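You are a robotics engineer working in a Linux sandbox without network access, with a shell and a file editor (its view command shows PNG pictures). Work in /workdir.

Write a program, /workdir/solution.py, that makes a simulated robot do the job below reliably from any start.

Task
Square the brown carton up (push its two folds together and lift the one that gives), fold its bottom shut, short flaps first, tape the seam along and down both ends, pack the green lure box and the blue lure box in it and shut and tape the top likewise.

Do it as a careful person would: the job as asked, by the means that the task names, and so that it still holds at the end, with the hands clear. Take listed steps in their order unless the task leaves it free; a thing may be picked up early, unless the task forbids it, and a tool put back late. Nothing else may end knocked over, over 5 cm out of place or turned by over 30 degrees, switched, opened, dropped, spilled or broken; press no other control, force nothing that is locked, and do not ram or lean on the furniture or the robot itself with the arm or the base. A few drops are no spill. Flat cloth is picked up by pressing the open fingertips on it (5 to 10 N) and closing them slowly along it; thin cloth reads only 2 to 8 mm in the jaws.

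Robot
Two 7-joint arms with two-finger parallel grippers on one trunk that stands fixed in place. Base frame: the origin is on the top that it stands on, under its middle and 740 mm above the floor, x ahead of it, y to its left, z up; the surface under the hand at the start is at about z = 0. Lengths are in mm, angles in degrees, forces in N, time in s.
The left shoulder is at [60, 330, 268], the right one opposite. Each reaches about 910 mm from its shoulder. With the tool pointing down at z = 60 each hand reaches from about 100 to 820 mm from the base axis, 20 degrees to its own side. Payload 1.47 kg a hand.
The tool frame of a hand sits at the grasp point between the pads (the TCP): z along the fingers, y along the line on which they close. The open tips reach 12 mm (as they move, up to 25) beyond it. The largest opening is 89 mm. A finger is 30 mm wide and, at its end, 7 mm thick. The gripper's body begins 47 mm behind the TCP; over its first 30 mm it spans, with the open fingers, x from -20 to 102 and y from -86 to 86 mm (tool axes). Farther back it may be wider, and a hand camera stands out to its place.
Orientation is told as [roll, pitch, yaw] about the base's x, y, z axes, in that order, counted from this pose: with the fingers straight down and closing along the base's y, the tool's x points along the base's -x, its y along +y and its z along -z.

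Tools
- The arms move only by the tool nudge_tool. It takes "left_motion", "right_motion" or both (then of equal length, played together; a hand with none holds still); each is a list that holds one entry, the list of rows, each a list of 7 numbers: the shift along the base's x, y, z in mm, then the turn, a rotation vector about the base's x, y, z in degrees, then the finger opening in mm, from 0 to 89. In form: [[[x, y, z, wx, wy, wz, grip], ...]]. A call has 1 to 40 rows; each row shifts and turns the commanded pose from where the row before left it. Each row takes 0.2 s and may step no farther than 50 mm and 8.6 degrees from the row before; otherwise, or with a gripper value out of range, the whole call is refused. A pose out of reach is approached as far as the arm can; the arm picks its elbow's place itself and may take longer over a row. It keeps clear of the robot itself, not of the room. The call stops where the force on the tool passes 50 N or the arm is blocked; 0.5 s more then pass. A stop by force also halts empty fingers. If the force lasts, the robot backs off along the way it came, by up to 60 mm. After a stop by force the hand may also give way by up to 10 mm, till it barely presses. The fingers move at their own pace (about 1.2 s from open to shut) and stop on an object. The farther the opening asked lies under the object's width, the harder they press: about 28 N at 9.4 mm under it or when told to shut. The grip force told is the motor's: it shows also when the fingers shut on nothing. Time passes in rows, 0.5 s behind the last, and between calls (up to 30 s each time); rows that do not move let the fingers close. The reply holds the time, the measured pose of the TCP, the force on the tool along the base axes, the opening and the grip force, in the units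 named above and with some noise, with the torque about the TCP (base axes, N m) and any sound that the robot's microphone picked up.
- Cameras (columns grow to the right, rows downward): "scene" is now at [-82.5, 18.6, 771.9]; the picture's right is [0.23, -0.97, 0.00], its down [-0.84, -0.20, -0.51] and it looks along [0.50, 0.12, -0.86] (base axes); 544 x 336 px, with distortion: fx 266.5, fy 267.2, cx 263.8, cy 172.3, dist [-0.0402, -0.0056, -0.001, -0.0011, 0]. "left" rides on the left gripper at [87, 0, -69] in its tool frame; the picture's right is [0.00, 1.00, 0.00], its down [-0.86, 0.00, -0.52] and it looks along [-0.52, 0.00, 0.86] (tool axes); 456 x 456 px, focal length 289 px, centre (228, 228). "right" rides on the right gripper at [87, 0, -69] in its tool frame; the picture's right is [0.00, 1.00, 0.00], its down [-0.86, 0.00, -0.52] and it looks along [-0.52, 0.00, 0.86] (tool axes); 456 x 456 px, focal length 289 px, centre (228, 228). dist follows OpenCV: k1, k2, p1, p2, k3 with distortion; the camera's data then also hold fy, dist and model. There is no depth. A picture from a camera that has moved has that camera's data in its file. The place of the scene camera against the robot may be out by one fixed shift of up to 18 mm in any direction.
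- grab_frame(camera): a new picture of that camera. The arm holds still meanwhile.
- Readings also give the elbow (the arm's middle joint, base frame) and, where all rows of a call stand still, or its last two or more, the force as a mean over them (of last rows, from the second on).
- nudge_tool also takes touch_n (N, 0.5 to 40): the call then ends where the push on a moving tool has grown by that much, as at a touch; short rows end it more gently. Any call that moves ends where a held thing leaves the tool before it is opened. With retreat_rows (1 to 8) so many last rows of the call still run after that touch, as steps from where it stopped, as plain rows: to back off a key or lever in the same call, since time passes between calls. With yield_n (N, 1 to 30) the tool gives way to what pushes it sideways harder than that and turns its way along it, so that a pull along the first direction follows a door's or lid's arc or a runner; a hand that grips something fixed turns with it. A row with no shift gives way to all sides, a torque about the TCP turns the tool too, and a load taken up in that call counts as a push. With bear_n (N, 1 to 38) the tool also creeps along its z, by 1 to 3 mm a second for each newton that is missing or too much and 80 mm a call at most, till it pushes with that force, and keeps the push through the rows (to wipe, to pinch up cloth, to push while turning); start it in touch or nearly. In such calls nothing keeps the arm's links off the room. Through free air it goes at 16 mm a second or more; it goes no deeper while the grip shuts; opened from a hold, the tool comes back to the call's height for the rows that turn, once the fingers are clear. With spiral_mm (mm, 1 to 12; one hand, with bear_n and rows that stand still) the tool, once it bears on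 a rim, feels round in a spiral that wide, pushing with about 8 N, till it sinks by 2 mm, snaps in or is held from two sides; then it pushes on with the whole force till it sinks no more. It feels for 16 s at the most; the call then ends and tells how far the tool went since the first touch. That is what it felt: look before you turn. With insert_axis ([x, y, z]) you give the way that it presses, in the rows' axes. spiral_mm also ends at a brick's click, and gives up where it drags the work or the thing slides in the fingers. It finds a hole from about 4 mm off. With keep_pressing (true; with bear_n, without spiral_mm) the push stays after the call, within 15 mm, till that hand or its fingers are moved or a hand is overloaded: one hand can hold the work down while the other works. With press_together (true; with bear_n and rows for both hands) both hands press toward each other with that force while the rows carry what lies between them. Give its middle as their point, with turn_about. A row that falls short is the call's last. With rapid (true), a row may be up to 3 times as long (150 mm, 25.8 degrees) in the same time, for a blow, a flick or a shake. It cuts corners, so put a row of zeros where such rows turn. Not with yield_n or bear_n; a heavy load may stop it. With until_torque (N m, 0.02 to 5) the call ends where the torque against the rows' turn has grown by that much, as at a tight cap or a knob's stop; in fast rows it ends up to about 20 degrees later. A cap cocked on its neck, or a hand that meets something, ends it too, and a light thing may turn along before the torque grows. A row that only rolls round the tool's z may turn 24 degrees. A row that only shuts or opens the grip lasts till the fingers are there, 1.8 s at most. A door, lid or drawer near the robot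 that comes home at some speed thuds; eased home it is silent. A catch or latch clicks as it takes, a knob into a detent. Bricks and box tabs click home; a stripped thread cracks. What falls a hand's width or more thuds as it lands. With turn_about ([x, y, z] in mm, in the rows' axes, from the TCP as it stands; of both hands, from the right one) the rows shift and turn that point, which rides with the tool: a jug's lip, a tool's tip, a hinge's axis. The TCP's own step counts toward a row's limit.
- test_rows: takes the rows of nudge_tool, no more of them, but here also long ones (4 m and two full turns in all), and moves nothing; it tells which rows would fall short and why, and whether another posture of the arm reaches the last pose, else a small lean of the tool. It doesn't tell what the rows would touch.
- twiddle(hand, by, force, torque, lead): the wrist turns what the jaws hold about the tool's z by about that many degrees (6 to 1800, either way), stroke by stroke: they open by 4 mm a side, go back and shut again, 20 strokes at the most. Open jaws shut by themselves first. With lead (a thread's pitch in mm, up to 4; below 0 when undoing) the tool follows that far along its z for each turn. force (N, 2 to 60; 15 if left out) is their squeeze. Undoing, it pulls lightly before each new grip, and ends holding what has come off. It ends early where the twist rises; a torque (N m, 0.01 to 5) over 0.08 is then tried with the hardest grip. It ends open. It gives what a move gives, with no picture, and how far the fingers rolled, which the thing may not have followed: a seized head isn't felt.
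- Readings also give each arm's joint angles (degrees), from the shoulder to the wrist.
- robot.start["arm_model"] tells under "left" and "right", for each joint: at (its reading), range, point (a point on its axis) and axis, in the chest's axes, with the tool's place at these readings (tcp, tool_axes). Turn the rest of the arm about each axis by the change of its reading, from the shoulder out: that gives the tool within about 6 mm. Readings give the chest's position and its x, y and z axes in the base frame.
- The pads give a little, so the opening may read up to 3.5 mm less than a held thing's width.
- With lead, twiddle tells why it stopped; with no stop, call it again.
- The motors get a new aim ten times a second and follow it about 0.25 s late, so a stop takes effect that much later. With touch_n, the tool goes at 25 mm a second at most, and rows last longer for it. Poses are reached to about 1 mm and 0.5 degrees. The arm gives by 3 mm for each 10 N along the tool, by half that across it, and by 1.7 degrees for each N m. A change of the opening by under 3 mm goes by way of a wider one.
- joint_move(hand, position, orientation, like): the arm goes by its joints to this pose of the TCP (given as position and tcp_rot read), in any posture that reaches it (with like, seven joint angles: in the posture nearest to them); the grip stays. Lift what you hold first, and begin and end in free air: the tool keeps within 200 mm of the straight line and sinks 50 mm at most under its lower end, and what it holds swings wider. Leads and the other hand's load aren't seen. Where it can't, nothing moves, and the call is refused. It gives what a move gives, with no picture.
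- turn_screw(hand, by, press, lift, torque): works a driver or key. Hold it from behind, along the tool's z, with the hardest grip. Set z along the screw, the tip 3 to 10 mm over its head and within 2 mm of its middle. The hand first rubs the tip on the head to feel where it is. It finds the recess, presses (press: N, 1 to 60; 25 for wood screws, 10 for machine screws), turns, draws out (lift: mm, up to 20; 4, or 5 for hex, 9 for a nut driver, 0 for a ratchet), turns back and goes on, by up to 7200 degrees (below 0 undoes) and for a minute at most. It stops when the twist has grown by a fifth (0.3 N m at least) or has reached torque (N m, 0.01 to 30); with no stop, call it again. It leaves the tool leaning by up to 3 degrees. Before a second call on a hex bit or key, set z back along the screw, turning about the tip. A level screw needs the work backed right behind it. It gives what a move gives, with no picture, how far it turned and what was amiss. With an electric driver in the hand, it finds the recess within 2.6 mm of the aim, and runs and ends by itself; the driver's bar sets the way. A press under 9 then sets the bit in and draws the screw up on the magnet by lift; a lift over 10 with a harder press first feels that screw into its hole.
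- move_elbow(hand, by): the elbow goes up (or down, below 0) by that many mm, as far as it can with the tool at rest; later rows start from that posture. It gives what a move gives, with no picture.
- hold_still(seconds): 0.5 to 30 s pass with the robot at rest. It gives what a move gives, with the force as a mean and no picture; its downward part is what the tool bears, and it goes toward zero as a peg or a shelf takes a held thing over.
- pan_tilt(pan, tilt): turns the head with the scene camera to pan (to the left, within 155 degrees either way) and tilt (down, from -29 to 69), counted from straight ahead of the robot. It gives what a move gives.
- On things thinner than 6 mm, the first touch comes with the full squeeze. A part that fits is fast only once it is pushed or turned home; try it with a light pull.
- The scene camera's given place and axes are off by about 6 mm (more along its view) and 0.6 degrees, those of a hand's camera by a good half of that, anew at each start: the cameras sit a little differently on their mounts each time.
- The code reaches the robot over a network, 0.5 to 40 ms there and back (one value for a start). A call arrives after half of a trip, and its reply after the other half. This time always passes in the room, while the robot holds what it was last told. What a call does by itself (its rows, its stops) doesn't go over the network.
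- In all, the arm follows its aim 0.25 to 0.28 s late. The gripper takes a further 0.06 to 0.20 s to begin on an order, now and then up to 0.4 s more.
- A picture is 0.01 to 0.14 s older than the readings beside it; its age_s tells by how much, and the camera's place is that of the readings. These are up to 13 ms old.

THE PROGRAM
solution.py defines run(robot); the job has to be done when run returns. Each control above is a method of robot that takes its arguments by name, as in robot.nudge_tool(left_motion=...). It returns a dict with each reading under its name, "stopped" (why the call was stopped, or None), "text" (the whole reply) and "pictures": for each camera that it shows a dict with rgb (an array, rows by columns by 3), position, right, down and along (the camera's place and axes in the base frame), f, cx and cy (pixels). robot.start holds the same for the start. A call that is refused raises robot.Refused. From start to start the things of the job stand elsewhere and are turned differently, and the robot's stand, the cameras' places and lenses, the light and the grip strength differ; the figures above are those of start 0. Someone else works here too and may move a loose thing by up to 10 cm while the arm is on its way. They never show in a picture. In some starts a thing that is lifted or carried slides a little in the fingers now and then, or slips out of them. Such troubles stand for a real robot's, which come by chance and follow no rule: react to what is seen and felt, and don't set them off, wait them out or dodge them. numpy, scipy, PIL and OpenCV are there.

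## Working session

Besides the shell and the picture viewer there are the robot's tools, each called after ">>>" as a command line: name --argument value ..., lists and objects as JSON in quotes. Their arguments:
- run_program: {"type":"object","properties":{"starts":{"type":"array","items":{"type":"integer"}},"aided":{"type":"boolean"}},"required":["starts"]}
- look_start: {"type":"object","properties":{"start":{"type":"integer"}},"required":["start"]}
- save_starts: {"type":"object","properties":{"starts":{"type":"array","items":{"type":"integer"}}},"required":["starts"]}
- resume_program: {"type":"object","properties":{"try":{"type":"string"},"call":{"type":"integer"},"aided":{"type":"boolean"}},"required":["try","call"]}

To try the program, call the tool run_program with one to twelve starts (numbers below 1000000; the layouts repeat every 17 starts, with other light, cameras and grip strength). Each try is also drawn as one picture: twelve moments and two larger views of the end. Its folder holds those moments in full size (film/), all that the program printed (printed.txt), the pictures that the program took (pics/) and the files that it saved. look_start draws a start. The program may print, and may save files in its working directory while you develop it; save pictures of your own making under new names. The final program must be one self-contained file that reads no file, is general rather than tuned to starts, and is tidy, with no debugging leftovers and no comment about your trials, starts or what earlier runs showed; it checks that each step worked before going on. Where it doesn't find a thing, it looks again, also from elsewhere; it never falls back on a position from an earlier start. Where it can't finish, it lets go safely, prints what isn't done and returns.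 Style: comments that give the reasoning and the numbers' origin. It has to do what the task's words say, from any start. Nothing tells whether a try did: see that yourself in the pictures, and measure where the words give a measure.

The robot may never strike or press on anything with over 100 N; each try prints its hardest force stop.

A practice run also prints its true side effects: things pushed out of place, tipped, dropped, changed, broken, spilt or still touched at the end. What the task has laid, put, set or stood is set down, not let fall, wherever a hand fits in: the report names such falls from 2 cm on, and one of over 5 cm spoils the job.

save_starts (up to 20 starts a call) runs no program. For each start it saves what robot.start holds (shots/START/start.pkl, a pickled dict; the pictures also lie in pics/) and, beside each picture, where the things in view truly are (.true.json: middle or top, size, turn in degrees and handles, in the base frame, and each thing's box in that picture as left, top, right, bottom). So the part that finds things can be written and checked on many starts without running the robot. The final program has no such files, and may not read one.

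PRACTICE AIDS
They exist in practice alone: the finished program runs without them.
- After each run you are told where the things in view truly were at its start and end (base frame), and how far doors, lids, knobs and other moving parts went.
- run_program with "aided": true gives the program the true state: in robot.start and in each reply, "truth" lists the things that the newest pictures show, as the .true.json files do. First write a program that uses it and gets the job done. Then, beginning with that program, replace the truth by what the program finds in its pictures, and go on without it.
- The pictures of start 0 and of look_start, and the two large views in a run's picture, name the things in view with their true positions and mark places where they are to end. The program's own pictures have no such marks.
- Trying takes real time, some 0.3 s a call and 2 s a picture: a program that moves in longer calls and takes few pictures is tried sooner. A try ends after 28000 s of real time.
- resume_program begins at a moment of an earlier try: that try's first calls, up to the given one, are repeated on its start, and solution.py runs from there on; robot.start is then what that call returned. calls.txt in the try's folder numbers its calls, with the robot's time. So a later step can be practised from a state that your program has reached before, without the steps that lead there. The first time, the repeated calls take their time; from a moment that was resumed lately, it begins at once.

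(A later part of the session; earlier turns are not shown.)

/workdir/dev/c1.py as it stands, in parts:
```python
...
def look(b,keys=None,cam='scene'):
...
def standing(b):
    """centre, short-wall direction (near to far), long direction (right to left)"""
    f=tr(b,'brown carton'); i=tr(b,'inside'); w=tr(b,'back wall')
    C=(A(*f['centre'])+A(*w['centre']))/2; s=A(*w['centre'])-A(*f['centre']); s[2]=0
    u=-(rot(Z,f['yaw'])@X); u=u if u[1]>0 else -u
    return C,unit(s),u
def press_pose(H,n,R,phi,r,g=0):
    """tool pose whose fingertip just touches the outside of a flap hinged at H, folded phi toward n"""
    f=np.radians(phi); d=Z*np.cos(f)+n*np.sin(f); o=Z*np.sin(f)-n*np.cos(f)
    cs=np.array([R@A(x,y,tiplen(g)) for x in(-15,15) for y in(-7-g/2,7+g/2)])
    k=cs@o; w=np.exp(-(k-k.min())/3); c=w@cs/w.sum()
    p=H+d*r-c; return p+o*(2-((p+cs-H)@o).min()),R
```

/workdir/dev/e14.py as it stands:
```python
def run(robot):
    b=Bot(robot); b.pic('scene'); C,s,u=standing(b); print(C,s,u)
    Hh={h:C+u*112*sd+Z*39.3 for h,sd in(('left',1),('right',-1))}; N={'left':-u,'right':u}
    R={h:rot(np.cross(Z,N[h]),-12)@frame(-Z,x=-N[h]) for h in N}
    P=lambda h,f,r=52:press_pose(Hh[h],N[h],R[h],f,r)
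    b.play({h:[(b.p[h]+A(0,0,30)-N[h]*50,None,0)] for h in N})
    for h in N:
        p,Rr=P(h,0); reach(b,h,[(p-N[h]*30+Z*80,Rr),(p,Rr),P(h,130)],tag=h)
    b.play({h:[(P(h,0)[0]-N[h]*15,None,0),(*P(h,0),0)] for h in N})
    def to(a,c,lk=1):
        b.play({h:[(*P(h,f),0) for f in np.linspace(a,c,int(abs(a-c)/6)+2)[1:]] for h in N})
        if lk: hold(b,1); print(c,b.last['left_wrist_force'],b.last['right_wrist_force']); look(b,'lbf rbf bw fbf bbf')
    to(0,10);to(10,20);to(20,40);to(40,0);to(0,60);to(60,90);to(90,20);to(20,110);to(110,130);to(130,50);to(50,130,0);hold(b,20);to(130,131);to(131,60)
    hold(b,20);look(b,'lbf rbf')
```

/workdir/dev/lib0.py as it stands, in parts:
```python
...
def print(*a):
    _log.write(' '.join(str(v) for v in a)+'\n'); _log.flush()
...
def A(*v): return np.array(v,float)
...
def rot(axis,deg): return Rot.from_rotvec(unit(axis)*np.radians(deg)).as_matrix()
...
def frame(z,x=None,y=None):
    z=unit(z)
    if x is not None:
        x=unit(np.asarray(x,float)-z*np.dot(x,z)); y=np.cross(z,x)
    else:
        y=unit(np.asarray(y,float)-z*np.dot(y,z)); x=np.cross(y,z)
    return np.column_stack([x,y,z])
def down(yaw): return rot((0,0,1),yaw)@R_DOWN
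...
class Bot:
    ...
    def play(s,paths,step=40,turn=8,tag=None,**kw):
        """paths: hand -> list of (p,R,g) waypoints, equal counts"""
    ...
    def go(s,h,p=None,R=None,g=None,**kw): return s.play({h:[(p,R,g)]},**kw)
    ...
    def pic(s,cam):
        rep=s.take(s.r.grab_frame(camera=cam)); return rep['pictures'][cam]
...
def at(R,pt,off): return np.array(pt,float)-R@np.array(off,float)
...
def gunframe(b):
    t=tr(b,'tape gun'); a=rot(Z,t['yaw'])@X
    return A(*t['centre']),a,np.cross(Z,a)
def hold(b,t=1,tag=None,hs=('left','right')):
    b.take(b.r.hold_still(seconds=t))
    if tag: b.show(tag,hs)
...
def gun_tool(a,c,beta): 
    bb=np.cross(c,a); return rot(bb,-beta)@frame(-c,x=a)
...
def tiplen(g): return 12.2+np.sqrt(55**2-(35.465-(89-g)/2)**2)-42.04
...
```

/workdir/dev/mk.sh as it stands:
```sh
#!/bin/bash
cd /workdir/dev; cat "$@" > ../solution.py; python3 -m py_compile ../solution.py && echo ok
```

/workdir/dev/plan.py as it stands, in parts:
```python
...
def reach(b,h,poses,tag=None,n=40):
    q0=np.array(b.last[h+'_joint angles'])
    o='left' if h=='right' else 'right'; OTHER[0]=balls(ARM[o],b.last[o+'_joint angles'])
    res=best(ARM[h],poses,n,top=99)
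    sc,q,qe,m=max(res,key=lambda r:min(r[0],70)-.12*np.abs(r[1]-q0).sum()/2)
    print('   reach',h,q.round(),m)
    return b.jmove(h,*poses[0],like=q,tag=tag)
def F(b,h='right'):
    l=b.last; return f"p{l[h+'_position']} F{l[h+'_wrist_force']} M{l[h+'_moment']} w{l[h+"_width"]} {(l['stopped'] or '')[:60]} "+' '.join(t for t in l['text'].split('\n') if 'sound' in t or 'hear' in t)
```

View /workdir/v/a.png

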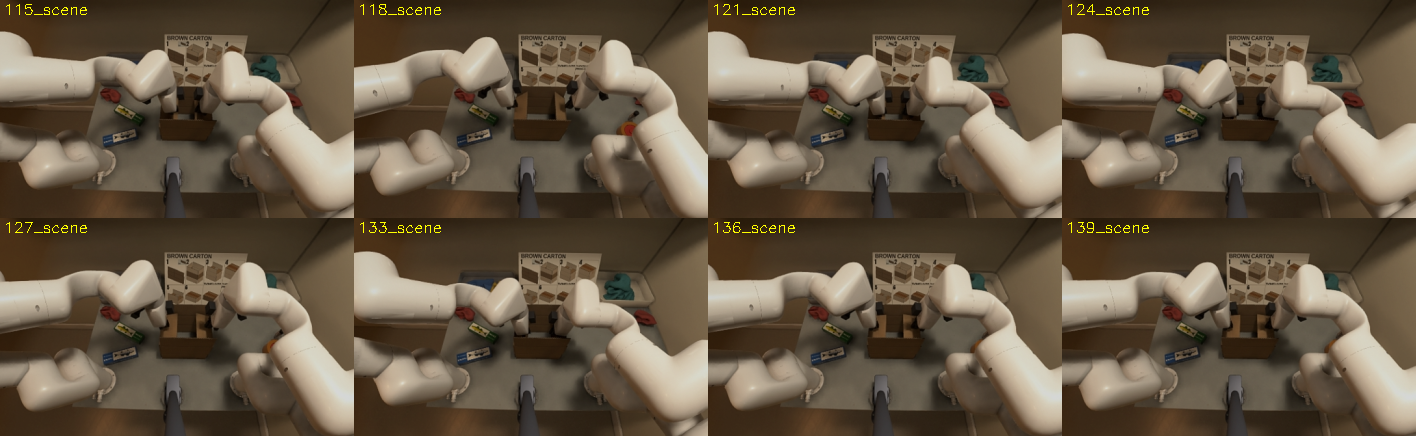

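```bash
cd /workdir/dev; cat > e15.py <<'E'
def run(robot):
    b=Bot(robot); b.pic('scene'); C,s,u=standing(b); print(C,s,u)
    b.play({'left':[(b.p['left']+A(0,60,110),None,60)],'right':[(b.p['right']+A(0,-60,110),None,60)]})
    N={'left':s,'right':-s}; Hh={h:C-N[h]*77+Z*43.3 for h in N}
    R={h:rot(np.cross(Z,N[h]),-14)@frame(-Z,x=-N[h]) for h in N}
    P=lambda h,f,r=48:press_pose(Hh[h],N[h],R[h],f,r,60)
    for h in('right','left'):
        p,Rr=P(h,0); reach(b,h,[(p-N[h]*15+Z*80,Rr),(p,Rr),P(h,75)],tag=h)
    b.play({h:[(P(h,0)[0]-N[h]*15,None,60),(*P(h,0),60)] for h in N})
    def to(a,c,lk=1):
        b.play({h:[(*P(h,f),60) for f in np.linspace(a,c,int(abs(a-c)/6)+2)[1:]] for h in N})
        if lk: hold(b,1); print(c,b.last['left_wrist_force'],b.last['right_wrist_force']); look(b,'lbf rbf bw fbf bbf')
    to(0,20);to(20,60);to(60,75);to(75,85);hold(b,10);to(85,30)
    b.play({h:[(b.p[h]+Z*100,None,None)] for h in N})
    b.go('right',b.p['right']+A(0,-200,0))
    C,s,u=standing(b)
    R=frame(-Z,x=u); P=C-u*50+Z*45
    reach(b,'left',[(P+Z*120,R),(P,R)],tag='over')
    b.go('left',g=89);b.go('left',P+Z*70)
    for z,g in((45,80),(30,55),(22,40),(18,40),(14,40)):
        b.go('left',P+Z*(z-45+tiplen(g)*0+20),g=g,step=5);hold(b,1);print(F(b,'left'));look(b,'lbf rbf bw fbf bbf')
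    b.go('left',b.p['left']-Z*20,touch_n=10,step=3);hold(b,1);print(F(b,'left'));look(b,'lbf rbf bw fbf bbf')
    b.pic('left')
E
./mk.sh lib0.py kin.py plan.py c1.py e15.py
```

```text
ok
```

>>> resume_program --try "032_start12" --call 113 --aided true

```text
start 12: the program ran to its end; ended at 318 s after 45 calls; force stops 4, the hardest at 75 N; side effects: order carton right bottom is still touched; picture: runs/033_start12/film.png
truly, at the start (base frame, mm): green lure box middle [311.0, 236.0, 16.0], turned -118.0 degrees; brown carton inside top [129.0, -136.0, 79.0], turned -67.0 degrees; blue lure box middle [183.0, 260.0, 16.0], turned 107.0 degrees; carton leaflet middle [584.0, -159.0, 133.0], turned -89.0 degrees; red sock middle [437.0, 363.0, 22.0]; teal t-shirt middle [626.0, -580.0, 39.0]; shirt basket middle [622.0, -576.0, 35.0], turned -90.0 degrees; yellow wiping cloth middle [581.0, 176.0, 22.0]; brown carton back top flap middle [297.0, -226.0, 11.0], turned to 0.0 degrees (shut 90.0, open 0.0); washing basket middle [622.0, 264.0, 25.0], turned -90.0 degrees; blue wiping cloth middle [624.0, 318.0, 21.0]; brown carton back wall middle [222.0, -259.0, 11.0], turned to 178.0 degrees (shut 90.0, open 0.0); red sock middle [420.0, -670.0, 24.0]; red tape gun middle [177.0, -525.0, 29.0], turned 1.0 degrees; brown carton left top flap middle [220.0, -58.0, 8.0], turned to 0.0 degrees (shut 90.0, open 0.0); brown carton front top flap middle [237.0, -89.0, 2.0], turned to 0.0 degrees (shut 90.0, open 0.0)
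truly, at the end (base frame, mm): brown carton middle [245.0, -86.0, 119.0], turned -149.0 degrees; green lure box middle [311.0, 236.0, 16.0], turned -118.0 degrees; brown carton inside top [285.0, -151.0, 156.0], turned -149.0 degrees; blue lure box middle [183.0, 260.0, 16.0], turned 107.0 degrees; brown carton right bottom flap middle [209.0, -199.0, 130.0], turned to 136.8 degrees (shut 90.0, open 0.0); brown carton right wall middle [187.0, -211.0, 119.0], turned to 87.4 degrees (shut 90.0, open 0.0); brown carton back wall middle [319.0, -220.0, 119.0], turned to 92.6 degrees (shut 90.0, open 0.0); brown carton front bottom flap middle [245.0, -86.0, 200.0], turned to 0.2 degrees (shut 90.0, open 0.0); brown carton right top flap middle [186.0, -211.0, 42.0], turned to -0.0 degrees (shut 90.0, open 0.0); brown carton back bottom flap middle [320.0, -221.0, 200.0], turned to -1.3 degrees (shut 90.0, open 0.0); brown carton left bottom flap middle [345.0, -113.0, 166.0], turned to 77.8 degrees (shut 90.0, open 0.0); brown carton front top flap middle [245.0, -86.0, 38.0], turned to 0.1 degrees (shut 90.0, open 0.0); brown carton back top flap middle [319.0, -220.0, 38.0], turned to 0.9 degrees (shut 90.0, open 0.0); brown carton left wall middle [378.0, -95.0, 119.0], turned to 87.4 degrees (shut 90.0, open 0.0); brown carton left top flap middle [377.0, -95.0, 42.0], turned to 0.3 degrees (shut 90.0, open 0.0); carton leaflet middle [584.0, -159.0, 133.0], turned -89.0 degrees
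truly, parts that move: brown carton back top flap turns from 90 (shut) to 0 (open) degrees: 0 at the start, -1.2 to 1.4 on the way, 0.9 at the end; brown carton back wall turns from 90 (shut) to 0 (open) degrees: 178 at the start, 89.9 to 178 on the way, 92.6 at the end; brown carton left top flap turns from 90 (shut) to 0 (open) degrees: 0 at the start, 0 to 0.3 on the way, 0.3 at the end; brown carton front top flap turns from 90 (shut) to 0 (open) degrees: 0 at the start, -2.1 to 1.1 on the way, 0.1 at the end; brown carton right bottom flap turns from 90 (shut) to 0 (open) degrees: -0.1 at the start, -0.1 to 136.8 on the way, 136.8 at the end; brown carton left bottom flap turns from 90 (shut) to 0 (open) degrees: -1.4 at the start, -1.4 to 130.2 on the way, 77.8 at the end; brown carton front bottom flap turns from 90 (shut) to 0 (open) degrees: 1.3 at the start, -0.9 to 13.8 on the way, 0.2 at the end; brown carton back bottom flap turns from 90 (shut) to 0 (open) degrees: -1.2 at the start, -2.6 to 13.5 on the way, -1.3 at the end
```

```bash
cd /workdir/dev; W=400 ./pr; ./last 4 .65 '' 12; tail -3 $(ls -d /workdir/runs/* | tail -1)/calls.txt
```

```text
/workdir/runs/033_start12
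[255.5 -54.5 119. ] [ 1. -0.  0.] [-0.  1. -0.]
   reach right [ 13.  -4.  22. 107.  10.  88.  36.] {'lim': 48, 'clr': 11, 'why': 'other', 'err': 0.0, 'jump': 5}
[right] t=258.5 
     right [369.0, -58.3, 307.3] [0.2, -14.1, 177.9] F [-1.0, -0.2, 0.4] M [-0.01, -0.01, 0.0] w 60.3 0.0 q [10, -4, 25, 107, 10, 88, 35]
   reach left [  46.  -24.   33.  125.   -1.   72. -104.] {'lim': 44, 'clr': 30, 'why': 'other', 'err': 0.0, 'jump': 5}
[left] t=264.7 
     left [142.1, -50.3, 307.0] [-0.3, -13.8, -1.7] F [0.1, 0.3, 0.5] M [0.03, 0.02, 0.01] w 59.6 0.0 q [45, -24, 33, 125, 0, 71, -104]
20 [-9.2, 1.0, 2.9] [9.3, -0.6, 0.1]
      T 268.9 bbf:13.3 bw:90.1@[332,-59,119] fbf:13.5 lbf:78.4 rbf:78.1
   !! stopped in row 6 (left hand): the force on the tool passed its limit at 56 N (the readings are from  []
60 [-5.7, 1.8, 4.3] [5.3, -0.3, 1.0]
      T 272.2 bbf:11.7 bw:90.1@[334,-61,119] fbf:13.4 lbf:78.4 rbf:78.0
   !! stopped in row 3 (left hand): the force on the tool passed its limit at 66 N (the readings are from  []
75 [-5.1, 0.0, 1.6] [5.3, -0.8, 2.7]
      T 274.7 bbf:12.7 bw:89.9@[336,-61,119] fbf:12.4 lbf:78.3 rbf:77.9
   !! stopped in row 3 (left hand): the force on the tool passed its limit at 73 N (the readings are from  []
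85 [-5.3, 2.1, 5.0] [6.0, -0.4, 0.5]
      T 277.2 bbf:11.4 bw:90.1@[337,-63,119] fbf:13.5 lbf:78.4 rbf:78.2
   !! stopped in row 3 (left hand): the force on the tool passed its limit at 75 N (the readings are from  []
30 [-5.9, 1.4, 5.1] [6.0, -1.4, -0.4]
      T 290.2 bbf:12.1 bw:90.1@[337,-64,119] fbf:13.8 lbf:78.5 rbf:78.4
   reach left [ 18.  22.  64.  93. -20.  78. 115.] {'lim': 55, 'clr': 4, 'why': 'other', 'err': 0.0, 'jump': 4}
[over] t=298.6 
     left [238.2, -176.0, 283.8] [0.0, -0.1, -148.8] F [0.6, 0.7, -0.4] M [-0.02, 0.01, -0.01] w 59.8 0.2 q [20, 19, 59, 93, -17, 77, 113]
     ['stops so far: 4, the hardest at 75 N']
p[239.1, -176.6, 186.3] F[-0.1, -0.1, 5.3] M[0.04, 0.01, -0.04] w80.3  
      T 305.0 bbf:-2.6 bw:92.5@[318,-217,119] fbf:-0.9 lbf:77.8 rbf:81.8
p[238.3, -175.9, 169.2] F[-0.6, -1.5, 1.4] M[0.06, 0.05, 0.09] w55.2  
      T 307.6 bbf:-1.3 bw:92.6@[317,-218,119] fbf:0.1 lbf:77.8 rbf:105.2
p[239.0, -175.4, 161.8] F[-0.2, -0.6, 2.8] M[0.05, 0.07, 0.01] w40.1  
      T 310.1 bbf:-1.3 bw:92.6@[319,-220,119] fbf:0.2 lbf:77.8 rbf:115.1
p[239.1, -175.6, 157.6] F[-0.9, 0.3, 2.7] M[0.02, 0.05, -0.01] w40.1  
      T 312.4 bbf:-1.3 bw:92.6@[319,-220,119] fbf:0.2 lbf:77.8 rbf:119.1
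p[239.0, -175.8, 154.4] F[1.4, 0.0, 2.3] M[-0.01, 0.06, 0.0] w40.1  
      T 314.7 bbf:-1.3 bw:92.6@[319,-220,119] fbf:0.2 lbf:77.8 rbf:122.1
p[239.3, -175.3, 133.7] F[0.0, 0.1, 1.2] M[0.03, 0.03, -0.01] w40.1  
      T 318.1 bbf:-1.3 bw:92.6@[319,-220,119] fbf:0.2 lbf:77.8 rbf:136.8
156 318.1 s hold_still
157 318.1 s grab_frame
158 318.2 s grab_frame
```

View /workdir/v/a.png

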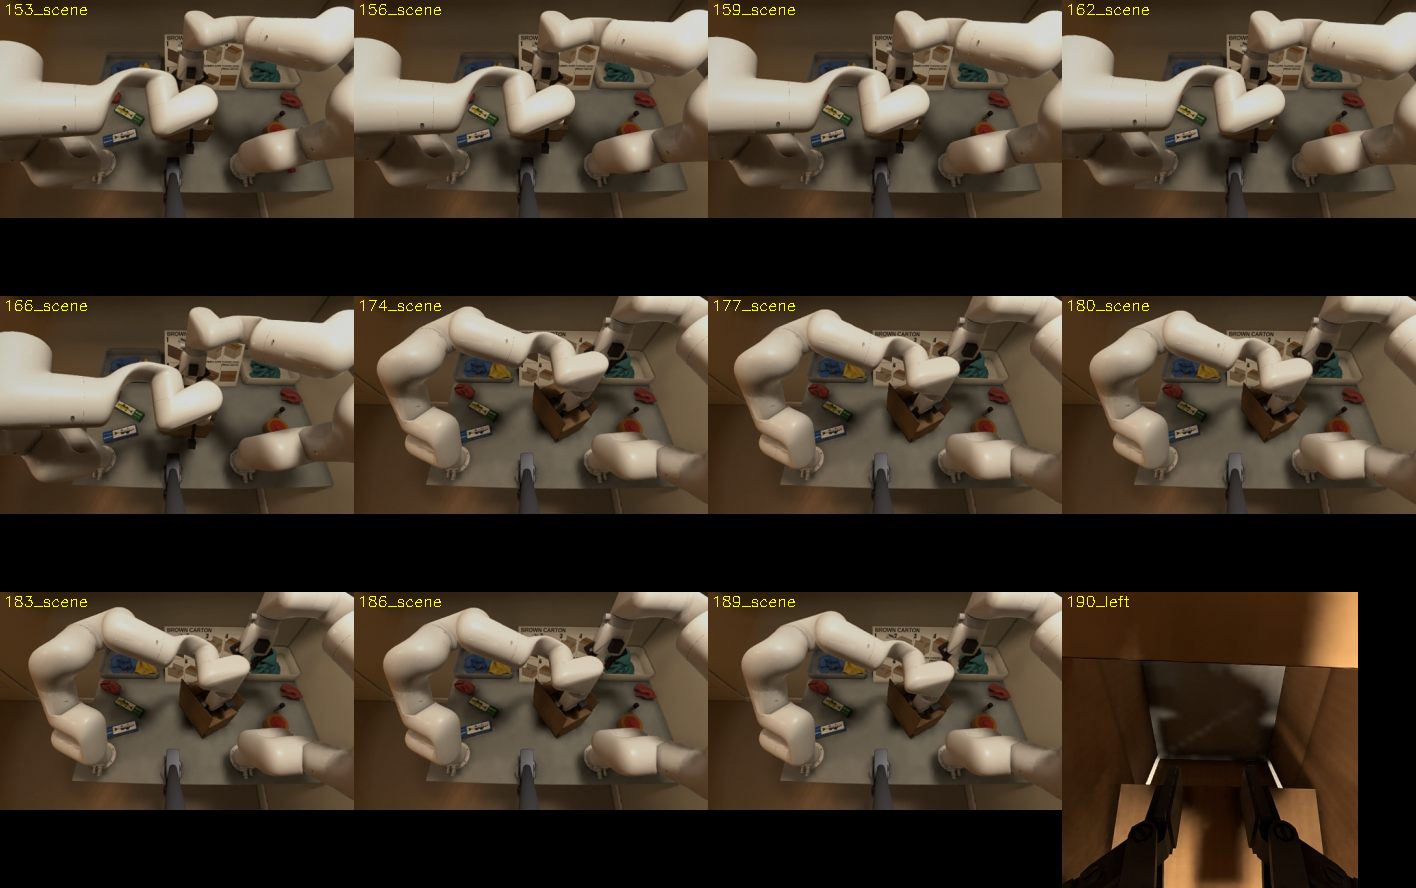

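```bash
cd /workdir/dev; python3 - <<'E'
s=open('e14.py').read()
i=s.index('    to(0,10)')
s=s[:i]+'''    to(0,124)
    for T in (1,1,2,2,4):
        for k in range(T): hold(b,30)
        to(124,60);to(60,124,0)
    to(124,150);to(150,70);to(70,150,0);hold(b,30);to(150,70)
'''
open('e14b.py','w').write(s)
E
./mk.sh lib0.py kin.py plan.py c1.py e14b.py
```

```text
ok
```

>>> resume_program --try "031_start12" --call 68 --aided true

```text
start 12: the program ran to its end; ended at 560 s after 49 calls; force stops 0; side effects: none; picture: runs/034_start12/film.png
truly, at the start (base frame, mm): green lure box middle [311.0, 236.0, 16.0], turned -118.0 degrees; brown carton inside top [129.0, -136.0, 79.0], turned -67.0 degrees; blue lure box middle [183.0, 260.0, 16.0], turned 107.0 degrees; carton leaflet middle [584.0, -159.0, 133.0], turned -89.0 degrees; red sock middle [437.0, 363.0, 22.0]; teal t-shirt middle [626.0, -580.0, 39.0]; shirt basket middle [622.0, -576.0, 35.0], turned -90.0 degrees; yellow wiping cloth middle [581.0, 176.0, 22.0]; brown carton back top flap middle [297.0, -226.0, 11.0], turned to 0.0 degrees (shut 90.0, open 0.0); washing basket middle [622.0, 264.0, 25.0], turned -90.0 degrees; blue wiping cloth middle [624.0, 318.0, 21.0]; brown carton back wall middle [222.0, -259.0, 11.0], turned to 178.0 degrees (shut 90.0, open 0.0); red sock middle [420.0, -670.0, 24.0]; red tape gun middle [177.0, -525.0, 29.0], turned 1.0 degrees; brown carton left top flap middle [220.0, -58.0, 8.0], turned to 0.0 degrees (shut 90.0, open 0.0); brown carton front top flap middle [237.0, -89.0, 2.0], turned to 0.0 degrees (shut 90.0, open 0.0)
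truly, at the end (base frame, mm): brown carton middle [178.0, -50.0, 119.0], turned -90.0 degrees; green lure box middle [311.0, 236.0, 16.0], turned -118.0 degrees; brown carton inside top [255.0, -50.0, 156.0], turned -90.0 degrees; blue lure box middle [183.0, 260.0, 16.0], turned 107.0 degrees; brown carton right bottom flap middle [257.0, -127.0, 155.0], turned to 95.4 degrees (shut 90.0, open 0.0); brown carton left bottom flap middle [253.0, 20.0, 155.0], turned to 94.9 degrees (shut 90.0, open 0.0); brown carton right wall middle [255.0, -165.0, 119.0], turned to 87.4 degrees (shut 90.0, open 0.0); brown carton left wall middle [255.0, 58.0, 119.0], turned to 87.4 degrees (shut 90.0, open 0.0); brown carton back bottom flap middle [332.0, -57.0, 200.0], turned to -0.8 degrees (shut 90.0, open 0.0); brown carton front bottom flap middle [179.0, -50.0, 200.0], turned to 0.9 degrees (shut 90.0, open 0.0); brown carton back wall middle [332.0, -57.0, 119.0], turned to 92.6 degrees (shut 90.0, open 0.0); brown carton right top flap middle [255.0, -165.0, 42.0], turned to -0.0 degrees (shut 90.0, open 0.0); brown carton left top flap middle [255.0, 58.0, 42.0], turned to 0.2 degrees (shut 90.0, open 0.0); brown carton back top flap middle [331.0, -57.0, 38.0], turned to 0.5 degrees (shut 90.0, open 0.0); brown carton front top flap middle [179.0, -50.0, 38.0], turned to 0.7 degrees (shut 90.0, open 0.0); carton leaflet middle [584.0, -159.0, 133.0], turned -89.0 degrees
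truly, parts that move: brown carton back top flap turns from 90 (shut) to 0 (open) degrees: 0 at the start, 0 to 0.5 on the way, 0.5 at the end; brown carton back wall turns from 90 (shut) to 0 (open) degrees: 178 at the start, 90.6 to 178 on the way, 92.6 at the end; brown carton left top flap turns from 90 (shut) to 0 (open) degrees: 0 at the start, 0 to 0.3 on the way, 0.2 at the end; brown carton front top flap turns from 90 (shut) to 0 (open) degrees: 0 at the start, 0 to 0.7 on the way, 0.7 at the end; brown carton right bottom flap turns from 90 (shut) to 0 (open) degrees: -0.1 at the start, -0.1 to 150.4 on the way, 95.4 at the end; brown carton left bottom flap turns from 90 (shut) to 0 (open) degrees: -1.4 at the start, -1.4 to 148.8 on the way, 94.9 at the end; brown carton front bottom flap turns from 90 (shut) to 0 (open) degrees: 1.3 at the start, 0.9 to 1.3 on the way, 0.9 at the end; brown carton back bottom flap turns from 90 (shut) to 0 (open) degrees: -1.2 at the start, -1.2 to -0.8 on the way, -0.8 at the end
```

```bash
cd /workdir/dev; W=400 ./pr; tail -3 $(ls -d /workdir/runs/* | tail -1)/calls.txt
```

```text
/workdir/runs/034_start12
[257. -54. 119.] [ 1. -0.  0.] [-0.  1. -0.]
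   reach left [ 45. -44.  -2. 142.   7.  74. 131.] {'lim': 28, 'clr': 137, 'why': 'basket', 'err': 0.1, 'jump': 6}
[left] t=163.3 
     left [257.2, 110.1, 310.9] [-0.1, -12.0, -90.1] F [-0.2, 0.2, -1.1] M [0.03, -0.02, -0.01] w 0.0 21.8 q [44, -44, -2, 142, 7, 73, 131]
   reach right [ -9. -58.  15. 145.  24.  92.  90.] {'lim': 19, 'clr': 94, 'why': 'base', 'err': 0.1, 'jump': 5}
[right] t=165.7 
     right [256.9, -217.4, 311.5] [0.2, -12.0, 89.9] F [0.6, 0.2, -0.9] M [0.0, 0.0, -0.01] w 0.3 21.9 q [-8, -58, 14, 145, 24, 92, 90]
124 [0.3, -0.1, 2.4] [-0.6, 0.4, 3.2]
      T 173.3 bbf:-1.2 bw:90.8@[335,-55,119] fbf:1.3 lbf:120.7 rbf:121.0
60 [-0.7, 0.6, 0.2] [-0.2, 0.1, -0.2]
      T 208.1 bbf:-1.2 bw:90.9@[334,-55,119] fbf:1.2 lbf:73.6 rbf:73.8
60 [-0.4, 0.6, 0.2] [1.0, 0.3, 0.4]
      T 245.6 bbf:-1.1 bw:91.1@[334,-56,119] fbf:1.2 lbf:73.8 rbf:73.8
60 [0.6, -0.4, 0.4] [-0.3, 1.4, -0.5]
      T 313.6 bbf:-1.1 bw:91.3@[334,-56,119] fbf:1.1 lbf:73.8 rbf:73.9
60 [0.0, 0.4, 0.0] [0.5, 0.2, -0.3]
      T 381.7 bbf:-1.0 bw:91.4@[334,-56,119] fbf:1.0 lbf:73.8 rbf:74.3
60 [0.8, 0.4, 0.2] [-0.8, 0.2, 1.0]
      T 510.8 bbf:-0.9 bw:91.9@[333,-56,119] fbf:0.9 lbf:73.9 rbf:74.5
150 [-0.3, -2.5, 0.9] [-0.2, 1.4, 1.6]
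      T 516.5 bbf:-0.9 bw:92.4@[333,-56,119] fbf:0.9 lbf:148.1 rbf:150.1
70 [0.1, -0.9, 0.2] [0.0, 0.5, 0.1]
      T 521.4 bbf:-0.9 bw:92.5@[332,-57,119] fbf:0.9 lbf:84.0 rbf:85.1
70 [0.0, -0.4, -0.8] [-0.2, -1.1, 0.5]
      T 560.1 bbf:-0.8 bw:92.6@[332,-57,119] fbf:0.9 lbf:94.9 rbf:95.4
115 558.6 s nudge_tool
116 560.1 s hold_still
117 560.1 s grab_frame
```

```bash
cd /workdir/dev; cat > e16.py <<'E'
def run(robot):
    b=Bot(robot); b.pic('scene'); C,s,u=standing(b); K='lbf rbf bw fbf bbf'
    Hh={h:C+u*112*sd+Z*39.3 for h,sd in(('left',1),('right',-1))}; N={'left':-u,'right':u}
    R={h:rot(np.cross(Z,N[h]),-12)@frame(-Z,x=-N[h]) for h in N}
    P=lambda h,f,r=52:press_pose(Hh[h],N[h],R[h],f,r)
    b.play({h:[(b.p[h]+A(0,0,30)-N[h]*50,None,0)] for h in N})
    for h in N:
        p,Rr=P(h,0); reach(b,h,[(p-N[h]*30+Z*80,Rr),(p,Rr),P(h,130)])
    b.play({h:[(P(h,0)[0]-N[h]*15,None,0)]+[(*P(h,f),0) for f in np.linspace(0,123,16)] for h in N})
    hold(b,10)
    b.play({h:[(*P(h,f),0) for f in (110,95,80,65)]+[(P(h,65)[0]+Z*110-N[h]*70,None,89)] for h in N});look(b,K)
    C,s,u=standing(b)
    RB=rot(u,55)@frame(-Z,x=s); HB=C+s*77+Z*43.3
    PB=lambda f:press_pose(HB,-s,RB,f,np.interp(f,[0,50,90],[66,52,48]),60)
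    reach(b,'right',[(PB(0)[0]+s*25+Z*60,RB),PB(0),PB(90)],tag='B')
    RA=rot(u,8)@frame(-Z,x=-s); PA=lambda z:at(RA,C-s*32+Z*(41.3+z),(-15,0,12.2))
    reach(b,'left',[(PA(110),RA),(PA(0),RA)],tag='A')
    b.play({'left':[(PA(30),RA,89),(PA(-3),RA,89)],'right':[(PB(0)[0]+s*20,RB,60),(PB(0)[0]+s*4,RB,60)]},step=12);print(F(b,'left'));look(b,K)
    for a,c in((0,20),(20,50)):
        b.play({'right':[(*PB(f),60) for f in np.linspace(a,c,7)]});print(F(b,'left'),F(b));look(b,K)
    b.go('left',PA(110));look(b,K)
    b.play({'right':[(*PB(f),60) for f in np.linspace(50,88,6)]});b.go('right',b.p['right']-Z*15,touch_n=8,step=3);print(F(b));look(b,K)
    RA=rot(u,-25)@frame(-Z,x=-s); HA=C-s*77+Z*43.3
    PA=lambda f:press_pose(HA,s,RA,f,np.interp(f,[0,50,90],[62,48,42]),60)
    b.play({'left':[(PA(0)[0]-s*20+Z*50,RA,60),(PA(0)[0]-s*10,RA,60)]+[(*PA(f),60) for f in np.linspace(0,90,13)]});print(F(b,'left'),F(b));look(b,K)
    hold(b,10)
    b.play({'left':[(*PA(f),60) for f in(75,60,45)]+[(PA(45)[0]+Z*80,None,None)],'right':[(*PB(f),60) for f in(75,60,45)]+[(PB(45)[0]+Z*80,None,None)]});look(b,K)
    b.go('right',A(400,-330,330),down(180),89,tag='away')
    C,s,u=standing(b)
    R=frame(-Z,x=u); P=C-u*75+Z*45.3
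    b.play({'left':[(P+Z*100,R,60),(P+Z*(35+tiplen(60)),R,60),(P+Z*(3+tiplen(50)),R,50)]},step=10);print(F(b,'left'));look(b,K)
    b.go('left',b.p['left']-Z*20,touch_n=10,step=3);print(F(b,'left'));look(b,K)
    b.pic('left')
    c,a,bb=gunframe(b); Rg=gun_tool(a,Z,40); Pg=c+a*-50+bb*-17; Pg[2]=32
    b.go('right',g=55)
    reach(b,'right',[(Pg-Rg[:,2]*60+Z*40,Rg),(Pg,Rg)],tag='gun')
    b.play({'right':[(Pg-Rg[:,2]*50,Rg,55),(Pg,Rg,55)]},step=20);b.go('right',g=0,tag='grip')
    b.go('right',Pg+A(60,60,220),tag='lift');b.pic('right');b.pic('scene')
E
./mk.sh lib0.py kin.py plan.py c1.py e16.py
```

```text
ok
```

>>> resume_program --try "031_start12" --call 68 --aided true

```text
start 12: the program crashed; ended at 230 s after 32 calls; force stops 0; side effects: order carton right bottom is still touched; picture: runs/035_start12/film.png
truly, at the start (base frame, mm): green lure box middle [311.0, 236.0, 16.0], turned -118.0 degrees; brown carton inside top [129.0, -136.0, 79.0], turned -67.0 degrees; blue lure box middle [183.0, 260.0, 16.0], turned 107.0 degrees; carton leaflet middle [584.0, -159.0, 133.0], turned -89.0 degrees; red sock middle [437.0, 363.0, 22.0]; teal t-shirt middle [626.0, -580.0, 39.0]; shirt basket middle [622.0, -576.0, 35.0], turned -90.0 degrees; yellow wiping cloth middle [581.0, 176.0, 22.0]; brown carton back top flap middle [297.0, -226.0, 11.0], turned to 0.0 degrees (shut 90.0, open 0.0); washing basket middle [622.0, 264.0, 25.0], turned -90.0 degrees; blue wiping cloth middle [624.0, 318.0, 21.0]; brown carton back wall middle [222.0, -259.0, 11.0], turned to 178.0 degrees (shut 90.0, open 0.0); red sock middle [420.0, -670.0, 24.0]; red tape gun middle [177.0, -525.0, 29.0], turned 1.0 degrees; brown carton left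 top flap middle [220.0, -58.0, 8.0], turned to 0.0 degrees (shut 90.0, open 0.0); brown carton front top flap middle [237.0, -89.0, 2.0], turned to 0.0 degrees (shut 90.0, open 0.0)
truly, at the end (base frame, mm): brown carton middle [114.0, -45.0, 119.0], turned -90.0 degrees; green lure box middle [311.0, 236.0, 16.0], turned -118.0 degrees; brown carton inside top [191.0, -46.0, 156.0], turned -90.0 degrees; blue lure box middle [183.0, 260.0, 16.0], turned 107.0 degrees; brown carton right bottom flap middle [192.0, -123.0, 154.0], turned to 95.8 degrees (shut 90.0, open 0.0); brown carton right wall middle [190.0, -161.0, 119.0], turned to 87.5 degrees (shut 90.0, open 0.0); brown carton back bottom flap middle [267.0, -53.0, 201.0], turned to 1.4 degrees (shut 90.0, open 0.0); brown carton front bottom flap middle [115.0, -46.0, 201.0], turned to 0.7 degrees (shut 90.0, open 0.0); brown carton back wall middle [268.0, -53.0, 119.0], turned to 92.5 degrees (shut 90.0, open 0.0); brown carton right top flap middle [190.0, -161.0, 42.0], turned to -0.0 degrees (shut 90.0, open 0.0); brown carton left bottom flap middle [190.0, 26.0, 170.0], turned to 72.1 degrees (shut 90.0, open 0.0); brown carton back top flap middle [267.0, -53.0, 38.0], turned to 1.0 degrees (shut 90.0, open 0.0); brown carton front top flap middle [114.0, -45.0, 38.0], turned to 0.4 degrees (shut 90.0, open 0.0); carton leaflet middle [584.0, -159.0, 133.0], turned -89.0 degrees; red tape gun middle [177.0, -525.0, 29.0], turned 1.0 degrees; teal t-shirt middle [626.0, -580.0, 39.0]
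truly, parts that move: brown carton back top flap turns from 90 (shut) to 0 (open) degrees: 0 at the start, 0 to 1 on the way, 1 at the end; brown carton back wall turns from 90 (shut) to 0 (open) degrees: 178 at the start, 90.6 to 178 on the way, 92.5 at the end; brown carton left top flap turns from 90 (shut) to 0 (open) degrees: 0 at the start, 0 to 0.3 on the way, 0.3 at the end; brown carton front top flap turns from 90 (shut) to 0 (open) degrees: 0 at the start, 0 to 4.3 on the way, 0.4 at the end; brown carton right bottom flap turns from 90 (shut) to 0 (open) degrees: -0.1 at the start, -0.1 to 120.5 on the way, 95.8 at the end; brown carton left bottom flap turns from 90 (shut) to 0 (open) degrees: -1.4 at the start, -1.4 to 120.7 on the way, 72.1 at the end; brown carton front bottom flap turns from 90 (shut) to 0 (open) degrees: 1.3 at the start, 0.7 to 9.5 on the way, 0.7 at the end; brown carton back bottom flap turns from 90 (shut) to 0 (open) degrees: -1.2 at the start, -1.2 to 6.9 on the way, 1.4 at the end
Traceback (most recent call last):
  File "solution.py", line 280, in run
    c,a,bb=gunframe(b); Rg=gun_tool(a,Z,40); Pg=c+a*-50+bb*-17; Pg[2]=32
           ~~~~~~~~^^^
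  File "solution.py", line 103, in gunframe
    t=tr(b,'tape gun'); a=rot(Z,t['yaw'])@X
                                ~^^^^^^^
TypeError: 'NoneType' object is not subscriptable
```

```bash
cd /workdir/dev; W=400 ./pr; ./last 4 .65 '' 16; tail -3 $(ls -d /workdir/runs/* | tail -1)/calls.txt
```

```text
/workdir/runs/035_start12
   reach left [ 45. -44.  -2. 142.   7.  74. 131.] {'lim': 28, 'clr': 137, 'why': 'basket', 'err': 0.1, 'jump': 6}
   reach right [ -9. -58.  15. 145.  24.  92.  90.] {'lim': 19, 'clr': 94, 'why': 'base', 'err': 0.1, 'jump': 5}
      T 182.8 bbf:-1.2 bw:91.6@[334,-55,119] fbf:1.2 lbf:72.2 rbf:72.0
   reach right [ 15.  31.  15.  75.  21. 123.  36.] {'lim': 55, 'clr': 54, 'why': 'leaflet', 'err': 0.1, 'jump': 7}
[B] t=185.9 
     right [387.3, -59.1, 288.0] [1.9, -55.1, 177.7] F [-0.5, -0.3, 0.5] M [-0.01, -0.01, 0.01] w 88.5 0.0 q [15, 30, 14, 74, 21, 123, 35]
   reach left [  32.  -12.   30.  118.   13.   77. -124.] {'lim': 50, 'clr': -18, 'why': 'other', 'err': 0.3, 'jump': 5}
[A] t=192.5 
     left [211.7, -52.6, 284.9] [-0.1, 7.9, -1.2] F [0.1, -0.1, 0.1] M [-0.07, -0.01, -0.02] w 88.3 0.1 q [34, -11, 27, 117, 12, 76, -123]
p[212.2, -53.0, 171.0] F[0.0, -0.3, 1.6] M[0.02, -0.03, -0.02] w88.8  
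      T 195.0 bbf:-1.2 bw:91.6@[334,-55,119] fbf:1.2 lbf:92.6 rbf:92.6
p[212.1, -53.0, 171.3] F[-1.9, 0.2, 2.0] M[-0.01, -0.01, 0.01] w88.8   p[340.9, -61.3, 222.5] F[1.9, -0.5, 2.0] M[0.02, 0.04, -0.03] w60.0  
      T 197.0 bbf:6.9 bw:92.3@[321,-57,119] fbf:1.2 lbf:92.5 rbf:92.3
p[212.0, -53.0, 171.3] F[-1.0, -0.3, 1.8] M[-0.05, 0.01, -0.03] w88.8   p[305.5, -62.5, 222.1] F[1.7, 1.3, 0.1] M[0.0, 0.03, -0.01] w60.0  
      T 198.9 bbf:6.5 bw:92.6@[286,-58,121] fbf:1.2 lbf:93.6 rbf:93.2
      T 200.1 bbf:1.3 bw:92.4@[278,-58,119] fbf:1.2 lbf:75.9 rbf:77.9
p[293.7, -61.5, 175.7] F[-0.2, 0.1, -0.4] M[0.0, -0.03, 0.01] w59.6  
      T 203.4 bbf:1.3 bw:92.4@[266,-57,119] fbf:1.2 lbf:73.2 rbf:76.2
p[225.2, -50.7, 191.6] F[-3.2, -2.1, 3.5] M[-0.03, 0.13, 0.04] w59.6   p[295.2, -61.2, 176.0] F[2.8, 1.3, 0.5] M[-0.04, 0.0, -0.12] w60.0  
      T 208.0 bbf:1.3 bw:91.2@[268,-55,119] fbf:9.4 lbf:81.0 rbf:76.2
      T 220.0 bbf:1.4 bw:92.2@[267,-52,119] fbf:1.3 lbf:72.1 rbf:72.0
[away] t=222.3 
     right [399.5, -330.6, 330.0] [-0.2, 0.1, 180.0] F [-0.1, 0.0, -0.6] M [0.01, 0.0, 0.03] w 88.6 0.0 q [1, -27, -1, 126, 0, 81, 0]
p[189.4, -123.8, 190.7] F[-0.1, -0.3, 0.3] M[-0.01, 0.0, -0.01] w49.8  
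      T 228.8 bbf:1.4 bw:92.4@[267,-53,119] fbf:1.2 lbf:72.1 rbf:81.6
   !!  ['left hand out of reach, approached as far as the arm can: row 5 (row 5: joint 1 at its end (1 is at the shoulder); short by 4.0 mm and 0.0 degrees)']
p[189.5, -124.4, 180.2] F[0.3, 0.8, 3.8] M[-0.04, 0.02, 0.02] w49.8  
      T 230.4 bbf:1.4 bw:92.5@[268,-53,119] fbf:0.7 lbf:72.1 rbf:95.8
    t=tr(b,'tape gun'); a=rot(Z,t['yaw'])@X
                                ~^^^^^^^
TypeError: 'NoneType' object is not subscriptable
98 230.4 s nudge_tool
99 230.4 s grab_frame
100 230.4 s grab_frame
```

View /workdir/v/a.png

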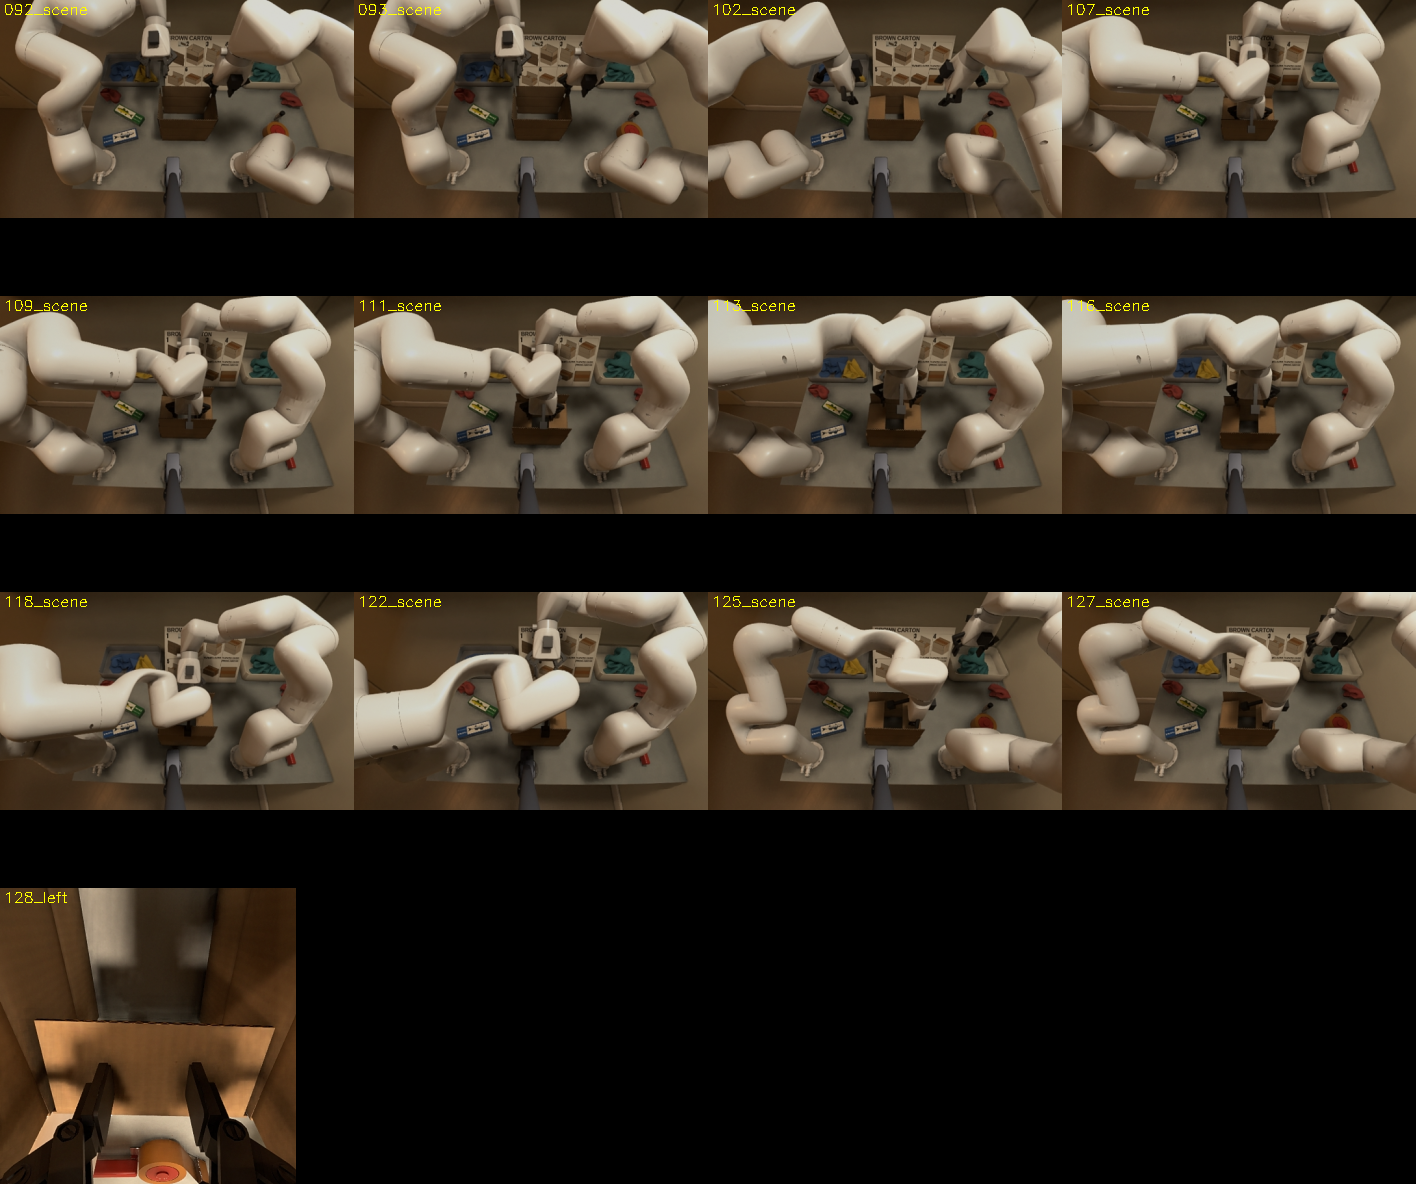

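```bash
cd /workdir/dev; cat > e17.py <<'E'
def run(robot):
    b=Bot(robot); b.pic('scene'); C,s,u=standing(b); K='lbf rbf bw fbf bbf'
    Hh={h:C+u*112*sd+Z*39.3 for h,sd in(('left',1),('right',-1))}; N={'left':-u,'right':u}
    R={h:rot(np.cross(Z,N[h]),-12)@frame(-Z,x=-N[h]) for h in N}
    P=lambda h,f,r=52:press_pose(Hh[h],N[h],R[h],f,r)
    b.play({h:[(b.p[h]+A(0,0,30)-N[h]*50,None,0)] for h in N})
    for h in N:
        p,Rr=P(h,0); reach(b,h,[(p-N[h]*30+Z*80,Rr),(p,Rr),P(h,130)])
    b.play({h:[(P(h,0)[0]-N[h]*15,None,0)]+[(*P(h,f),0) for f in np.linspace(0,150,18)] for h in N})
    hold(b,3)
    b.play({h:[(*P(h,f),0) for f in (135,120,110,95,80,65)]+[(P(h,65)[0]+Z*110-N[h]*70,None,60)] for h in N});look(b,K)
    C,s,u=standing(b)
    N={'left':s,'right':-s}; Hh={h:C-N[h]*77+Z*43.3 for h in N}
    R={h:rot(np.cross(Z,N[h]),-14)@frame(-Z,x=-N[h]) for h in N}
    P=lambda h,f,r=48:press_pose(Hh[h],N[h],R[h],f,r,60)
    for h in('right','left'):
        p,Rr=P(h,0); reach(b,h,[(p-N[h]*15+Z*80,Rr),(p,Rr),P(h,75)])
    b.play({h:[(P(h,0)[0]-N[h]*15,None,60),(*P(h,0),60)] for h in N})
    def to(a,c,lk=1):
        b.play({h:[(*P(h,f),60) for f in np.linspace(a,c,int(abs(a-c)/6)+2)[1:]] for h in N})
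        if lk: print(c,b.last['left_wrist_force'],b.last['right_wrist_force']); look(b,K)
    to(0,30);to(30,78);hold(b,3);to(78,35)
    b.play({h:[(b.p[h]+Z*100,None,None)] for h in N})
    b.go('right',A(400,-330,330),down(180),55)
    look(b,K);C,s,u=standing(b)
    R=frame(-Z,x=u); P=C-u*80+Z*45.3
    reach(b,'left',[(P+Z*100,R),(P,R)],tag='over');b.go('left',g=80)
    b.play({'left':[(P+Z*(55*np.cos(f)+tiplen(g)),R,g) for f in np.radians([35,45,55,65,75,85]) for g in[min(80,2*(77-55*np.sin(f)-2))]]},step=6);print(F(b,'left'));look(b,K)
    b.go('left',b.p['left']-Z*20,touch_n=8,step=3);print(F(b,'left'));look(b,K)
    b.pic('left');b.pic('scene')
    c,a,bb=gunframe(b); Rg=gun_tool(a,Z,40); Pg=c+a*-50+bb*-17; Pg[2]=32
    reach(b,'right',[(Pg-Rg[:,2]*60+Z*40,Rg),(Pg,Rg)],tag='gun')
    b.play({'right':[(Pg-Rg[:,2]*50,Rg,55),(Pg,Rg,55)]},step=20);b.go('right',g=0,tag='grip')
    b.go('right',Pg+A(60,60,220),tag='lift');b.pic('right');b.pic('scene')
E
./mk.sh lib0.py kin.py plan.py c1.py e17.py
```

```text
ok
```

>>> resume_program --try "031_start12" --call 68 --aided true

```text
start 12: the program ran to its end; ended at 225 s after 35 calls; force stops 0; side effects: order carton back bottom is still touched; order carton front bottom is still touched; tape gun is still touched; picture: runs/036_start12/film.png
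truly, at the start (base frame, mm): green lure box middle [311.0, 236.0, 16.0], turned -118.0 degrees; brown carton inside top [129.0, -136.0, 79.0], turned -67.0 degrees; blue lure box middle [183.0, 260.0, 16.0], turned 107.0 degrees; carton leaflet middle [584.0, -159.0, 133.0], turned -89.0 degrees; red sock middle [437.0, 363.0, 22.0]; teal t-shirt middle [626.0, -580.0, 39.0]; shirt basket middle [622.0, -576.0, 35.0], turned -90.0 degrees; yellow wiping cloth middle [581.0, 176.0, 22.0]; brown carton back top flap middle [297.0, -226.0, 11.0], turned to 0.0 degrees (shut 90.0, open 0.0); washing basket middle [622.0, 264.0, 25.0], turned -90.0 degrees; blue wiping cloth middle [624.0, 318.0, 21.0]; brown carton back wall middle [222.0, -259.0, 11.0], turned to 178.0 degrees (shut 90.0, open 0.0); red sock middle [420.0, -670.0, 24.0]; red tape gun middle [177.0, -525.0, 29.0], turned 1.0 degrees; brown carton left top flap middle [220.0, -58.0, 8.0], turned to 0.0 degrees (shut 90.0, open 0.0); brown carton front top flap middle [237.0, -89.0, 2.0], turned to 0.0 degrees (shut 90.0, open 0.0)
truly, at the end (base frame, mm): brown carton middle [181.0, -54.0, 119.0], turned -91.0 degrees; green lure box middle [311.0, 236.0, 16.0], turned -118.0 degrees; brown carton inside top [258.0, -55.0, 156.0], turned -91.0 degrees; blue lure box middle [183.0, 260.0, 16.0], turned 107.0 degrees; brown carton right bottom flap middle [256.0, -129.0, 159.0], turned to 89.6 degrees (shut 90.0, open 0.0); red tape gun middle [238.0, -465.0, 247.0], turned 1.0 degrees; brown carton back bottom flap middle [296.0, -56.0, 164.0], turned to 87.6 degrees (shut 90.0, open 0.0); brown carton front bottom flap middle [219.0, -55.0, 164.0], turned to 87.9 degrees (shut 90.0, open 0.0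); brown carton back wall middle [335.0, -57.0, 119.0], turned to 90.2 degrees (shut 90.0, open 0.0); brown carton left bottom flap middle [259.0, 18.0, 159.0], turned to 89.6 degrees (shut 90.0, open 0.0); brown carton front top flap middle [181.0, -54.0, 38.0], turned to 0.6 degrees (shut 90.0, open 0.0); carton leaflet middle [584.0, -159.0, 133.0], turned -89.0 degrees; red sock middle [420.0, -670.0, 24.0]
truly, parts that move: brown carton back top flap turns from 90 (shut) to 0 (open) degrees: 0 at the start, 0 to 2 on the way, 1.6 at the end; brown carton back wall turns from 90 (shut) to 0 (open) degrees: 178 at the start, 90 to 178 on the way, 90.2 at the end; brown carton left top flap turns from 90 (shut) to 0 (open) degrees: 0 at the start, 0 to 0.3 on the way, 0.3 at the end; brown carton front top flap turns from 90 (shut) to 0 (open) degrees: 0 at the start, 0 to 1.3 on the way, 0.6 at the end; brown carton right bottom flap turns from 90 (shut) to 0 (open) degrees: -0.1 at the start, -0.1 to 146.8 on the way, 89.6 at the end; brown carton left bottom flap turns from 90 (shut) to 0 (open) degrees: -1.4 at the start, -1.4 to 149 on the way, 89.6 at the end; brown carton front bottom flap turns from 90 (shut) to 0 (open) degrees: 1.3 at the start, 1.3 to 87.9 on the way, 87.9 at the end; brown carton back bottom flap turns from 90 (shut) to 0 (open) degrees: -1.2 at the start, -1.2 to 87.6 on the way, 87.6 at the end
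```

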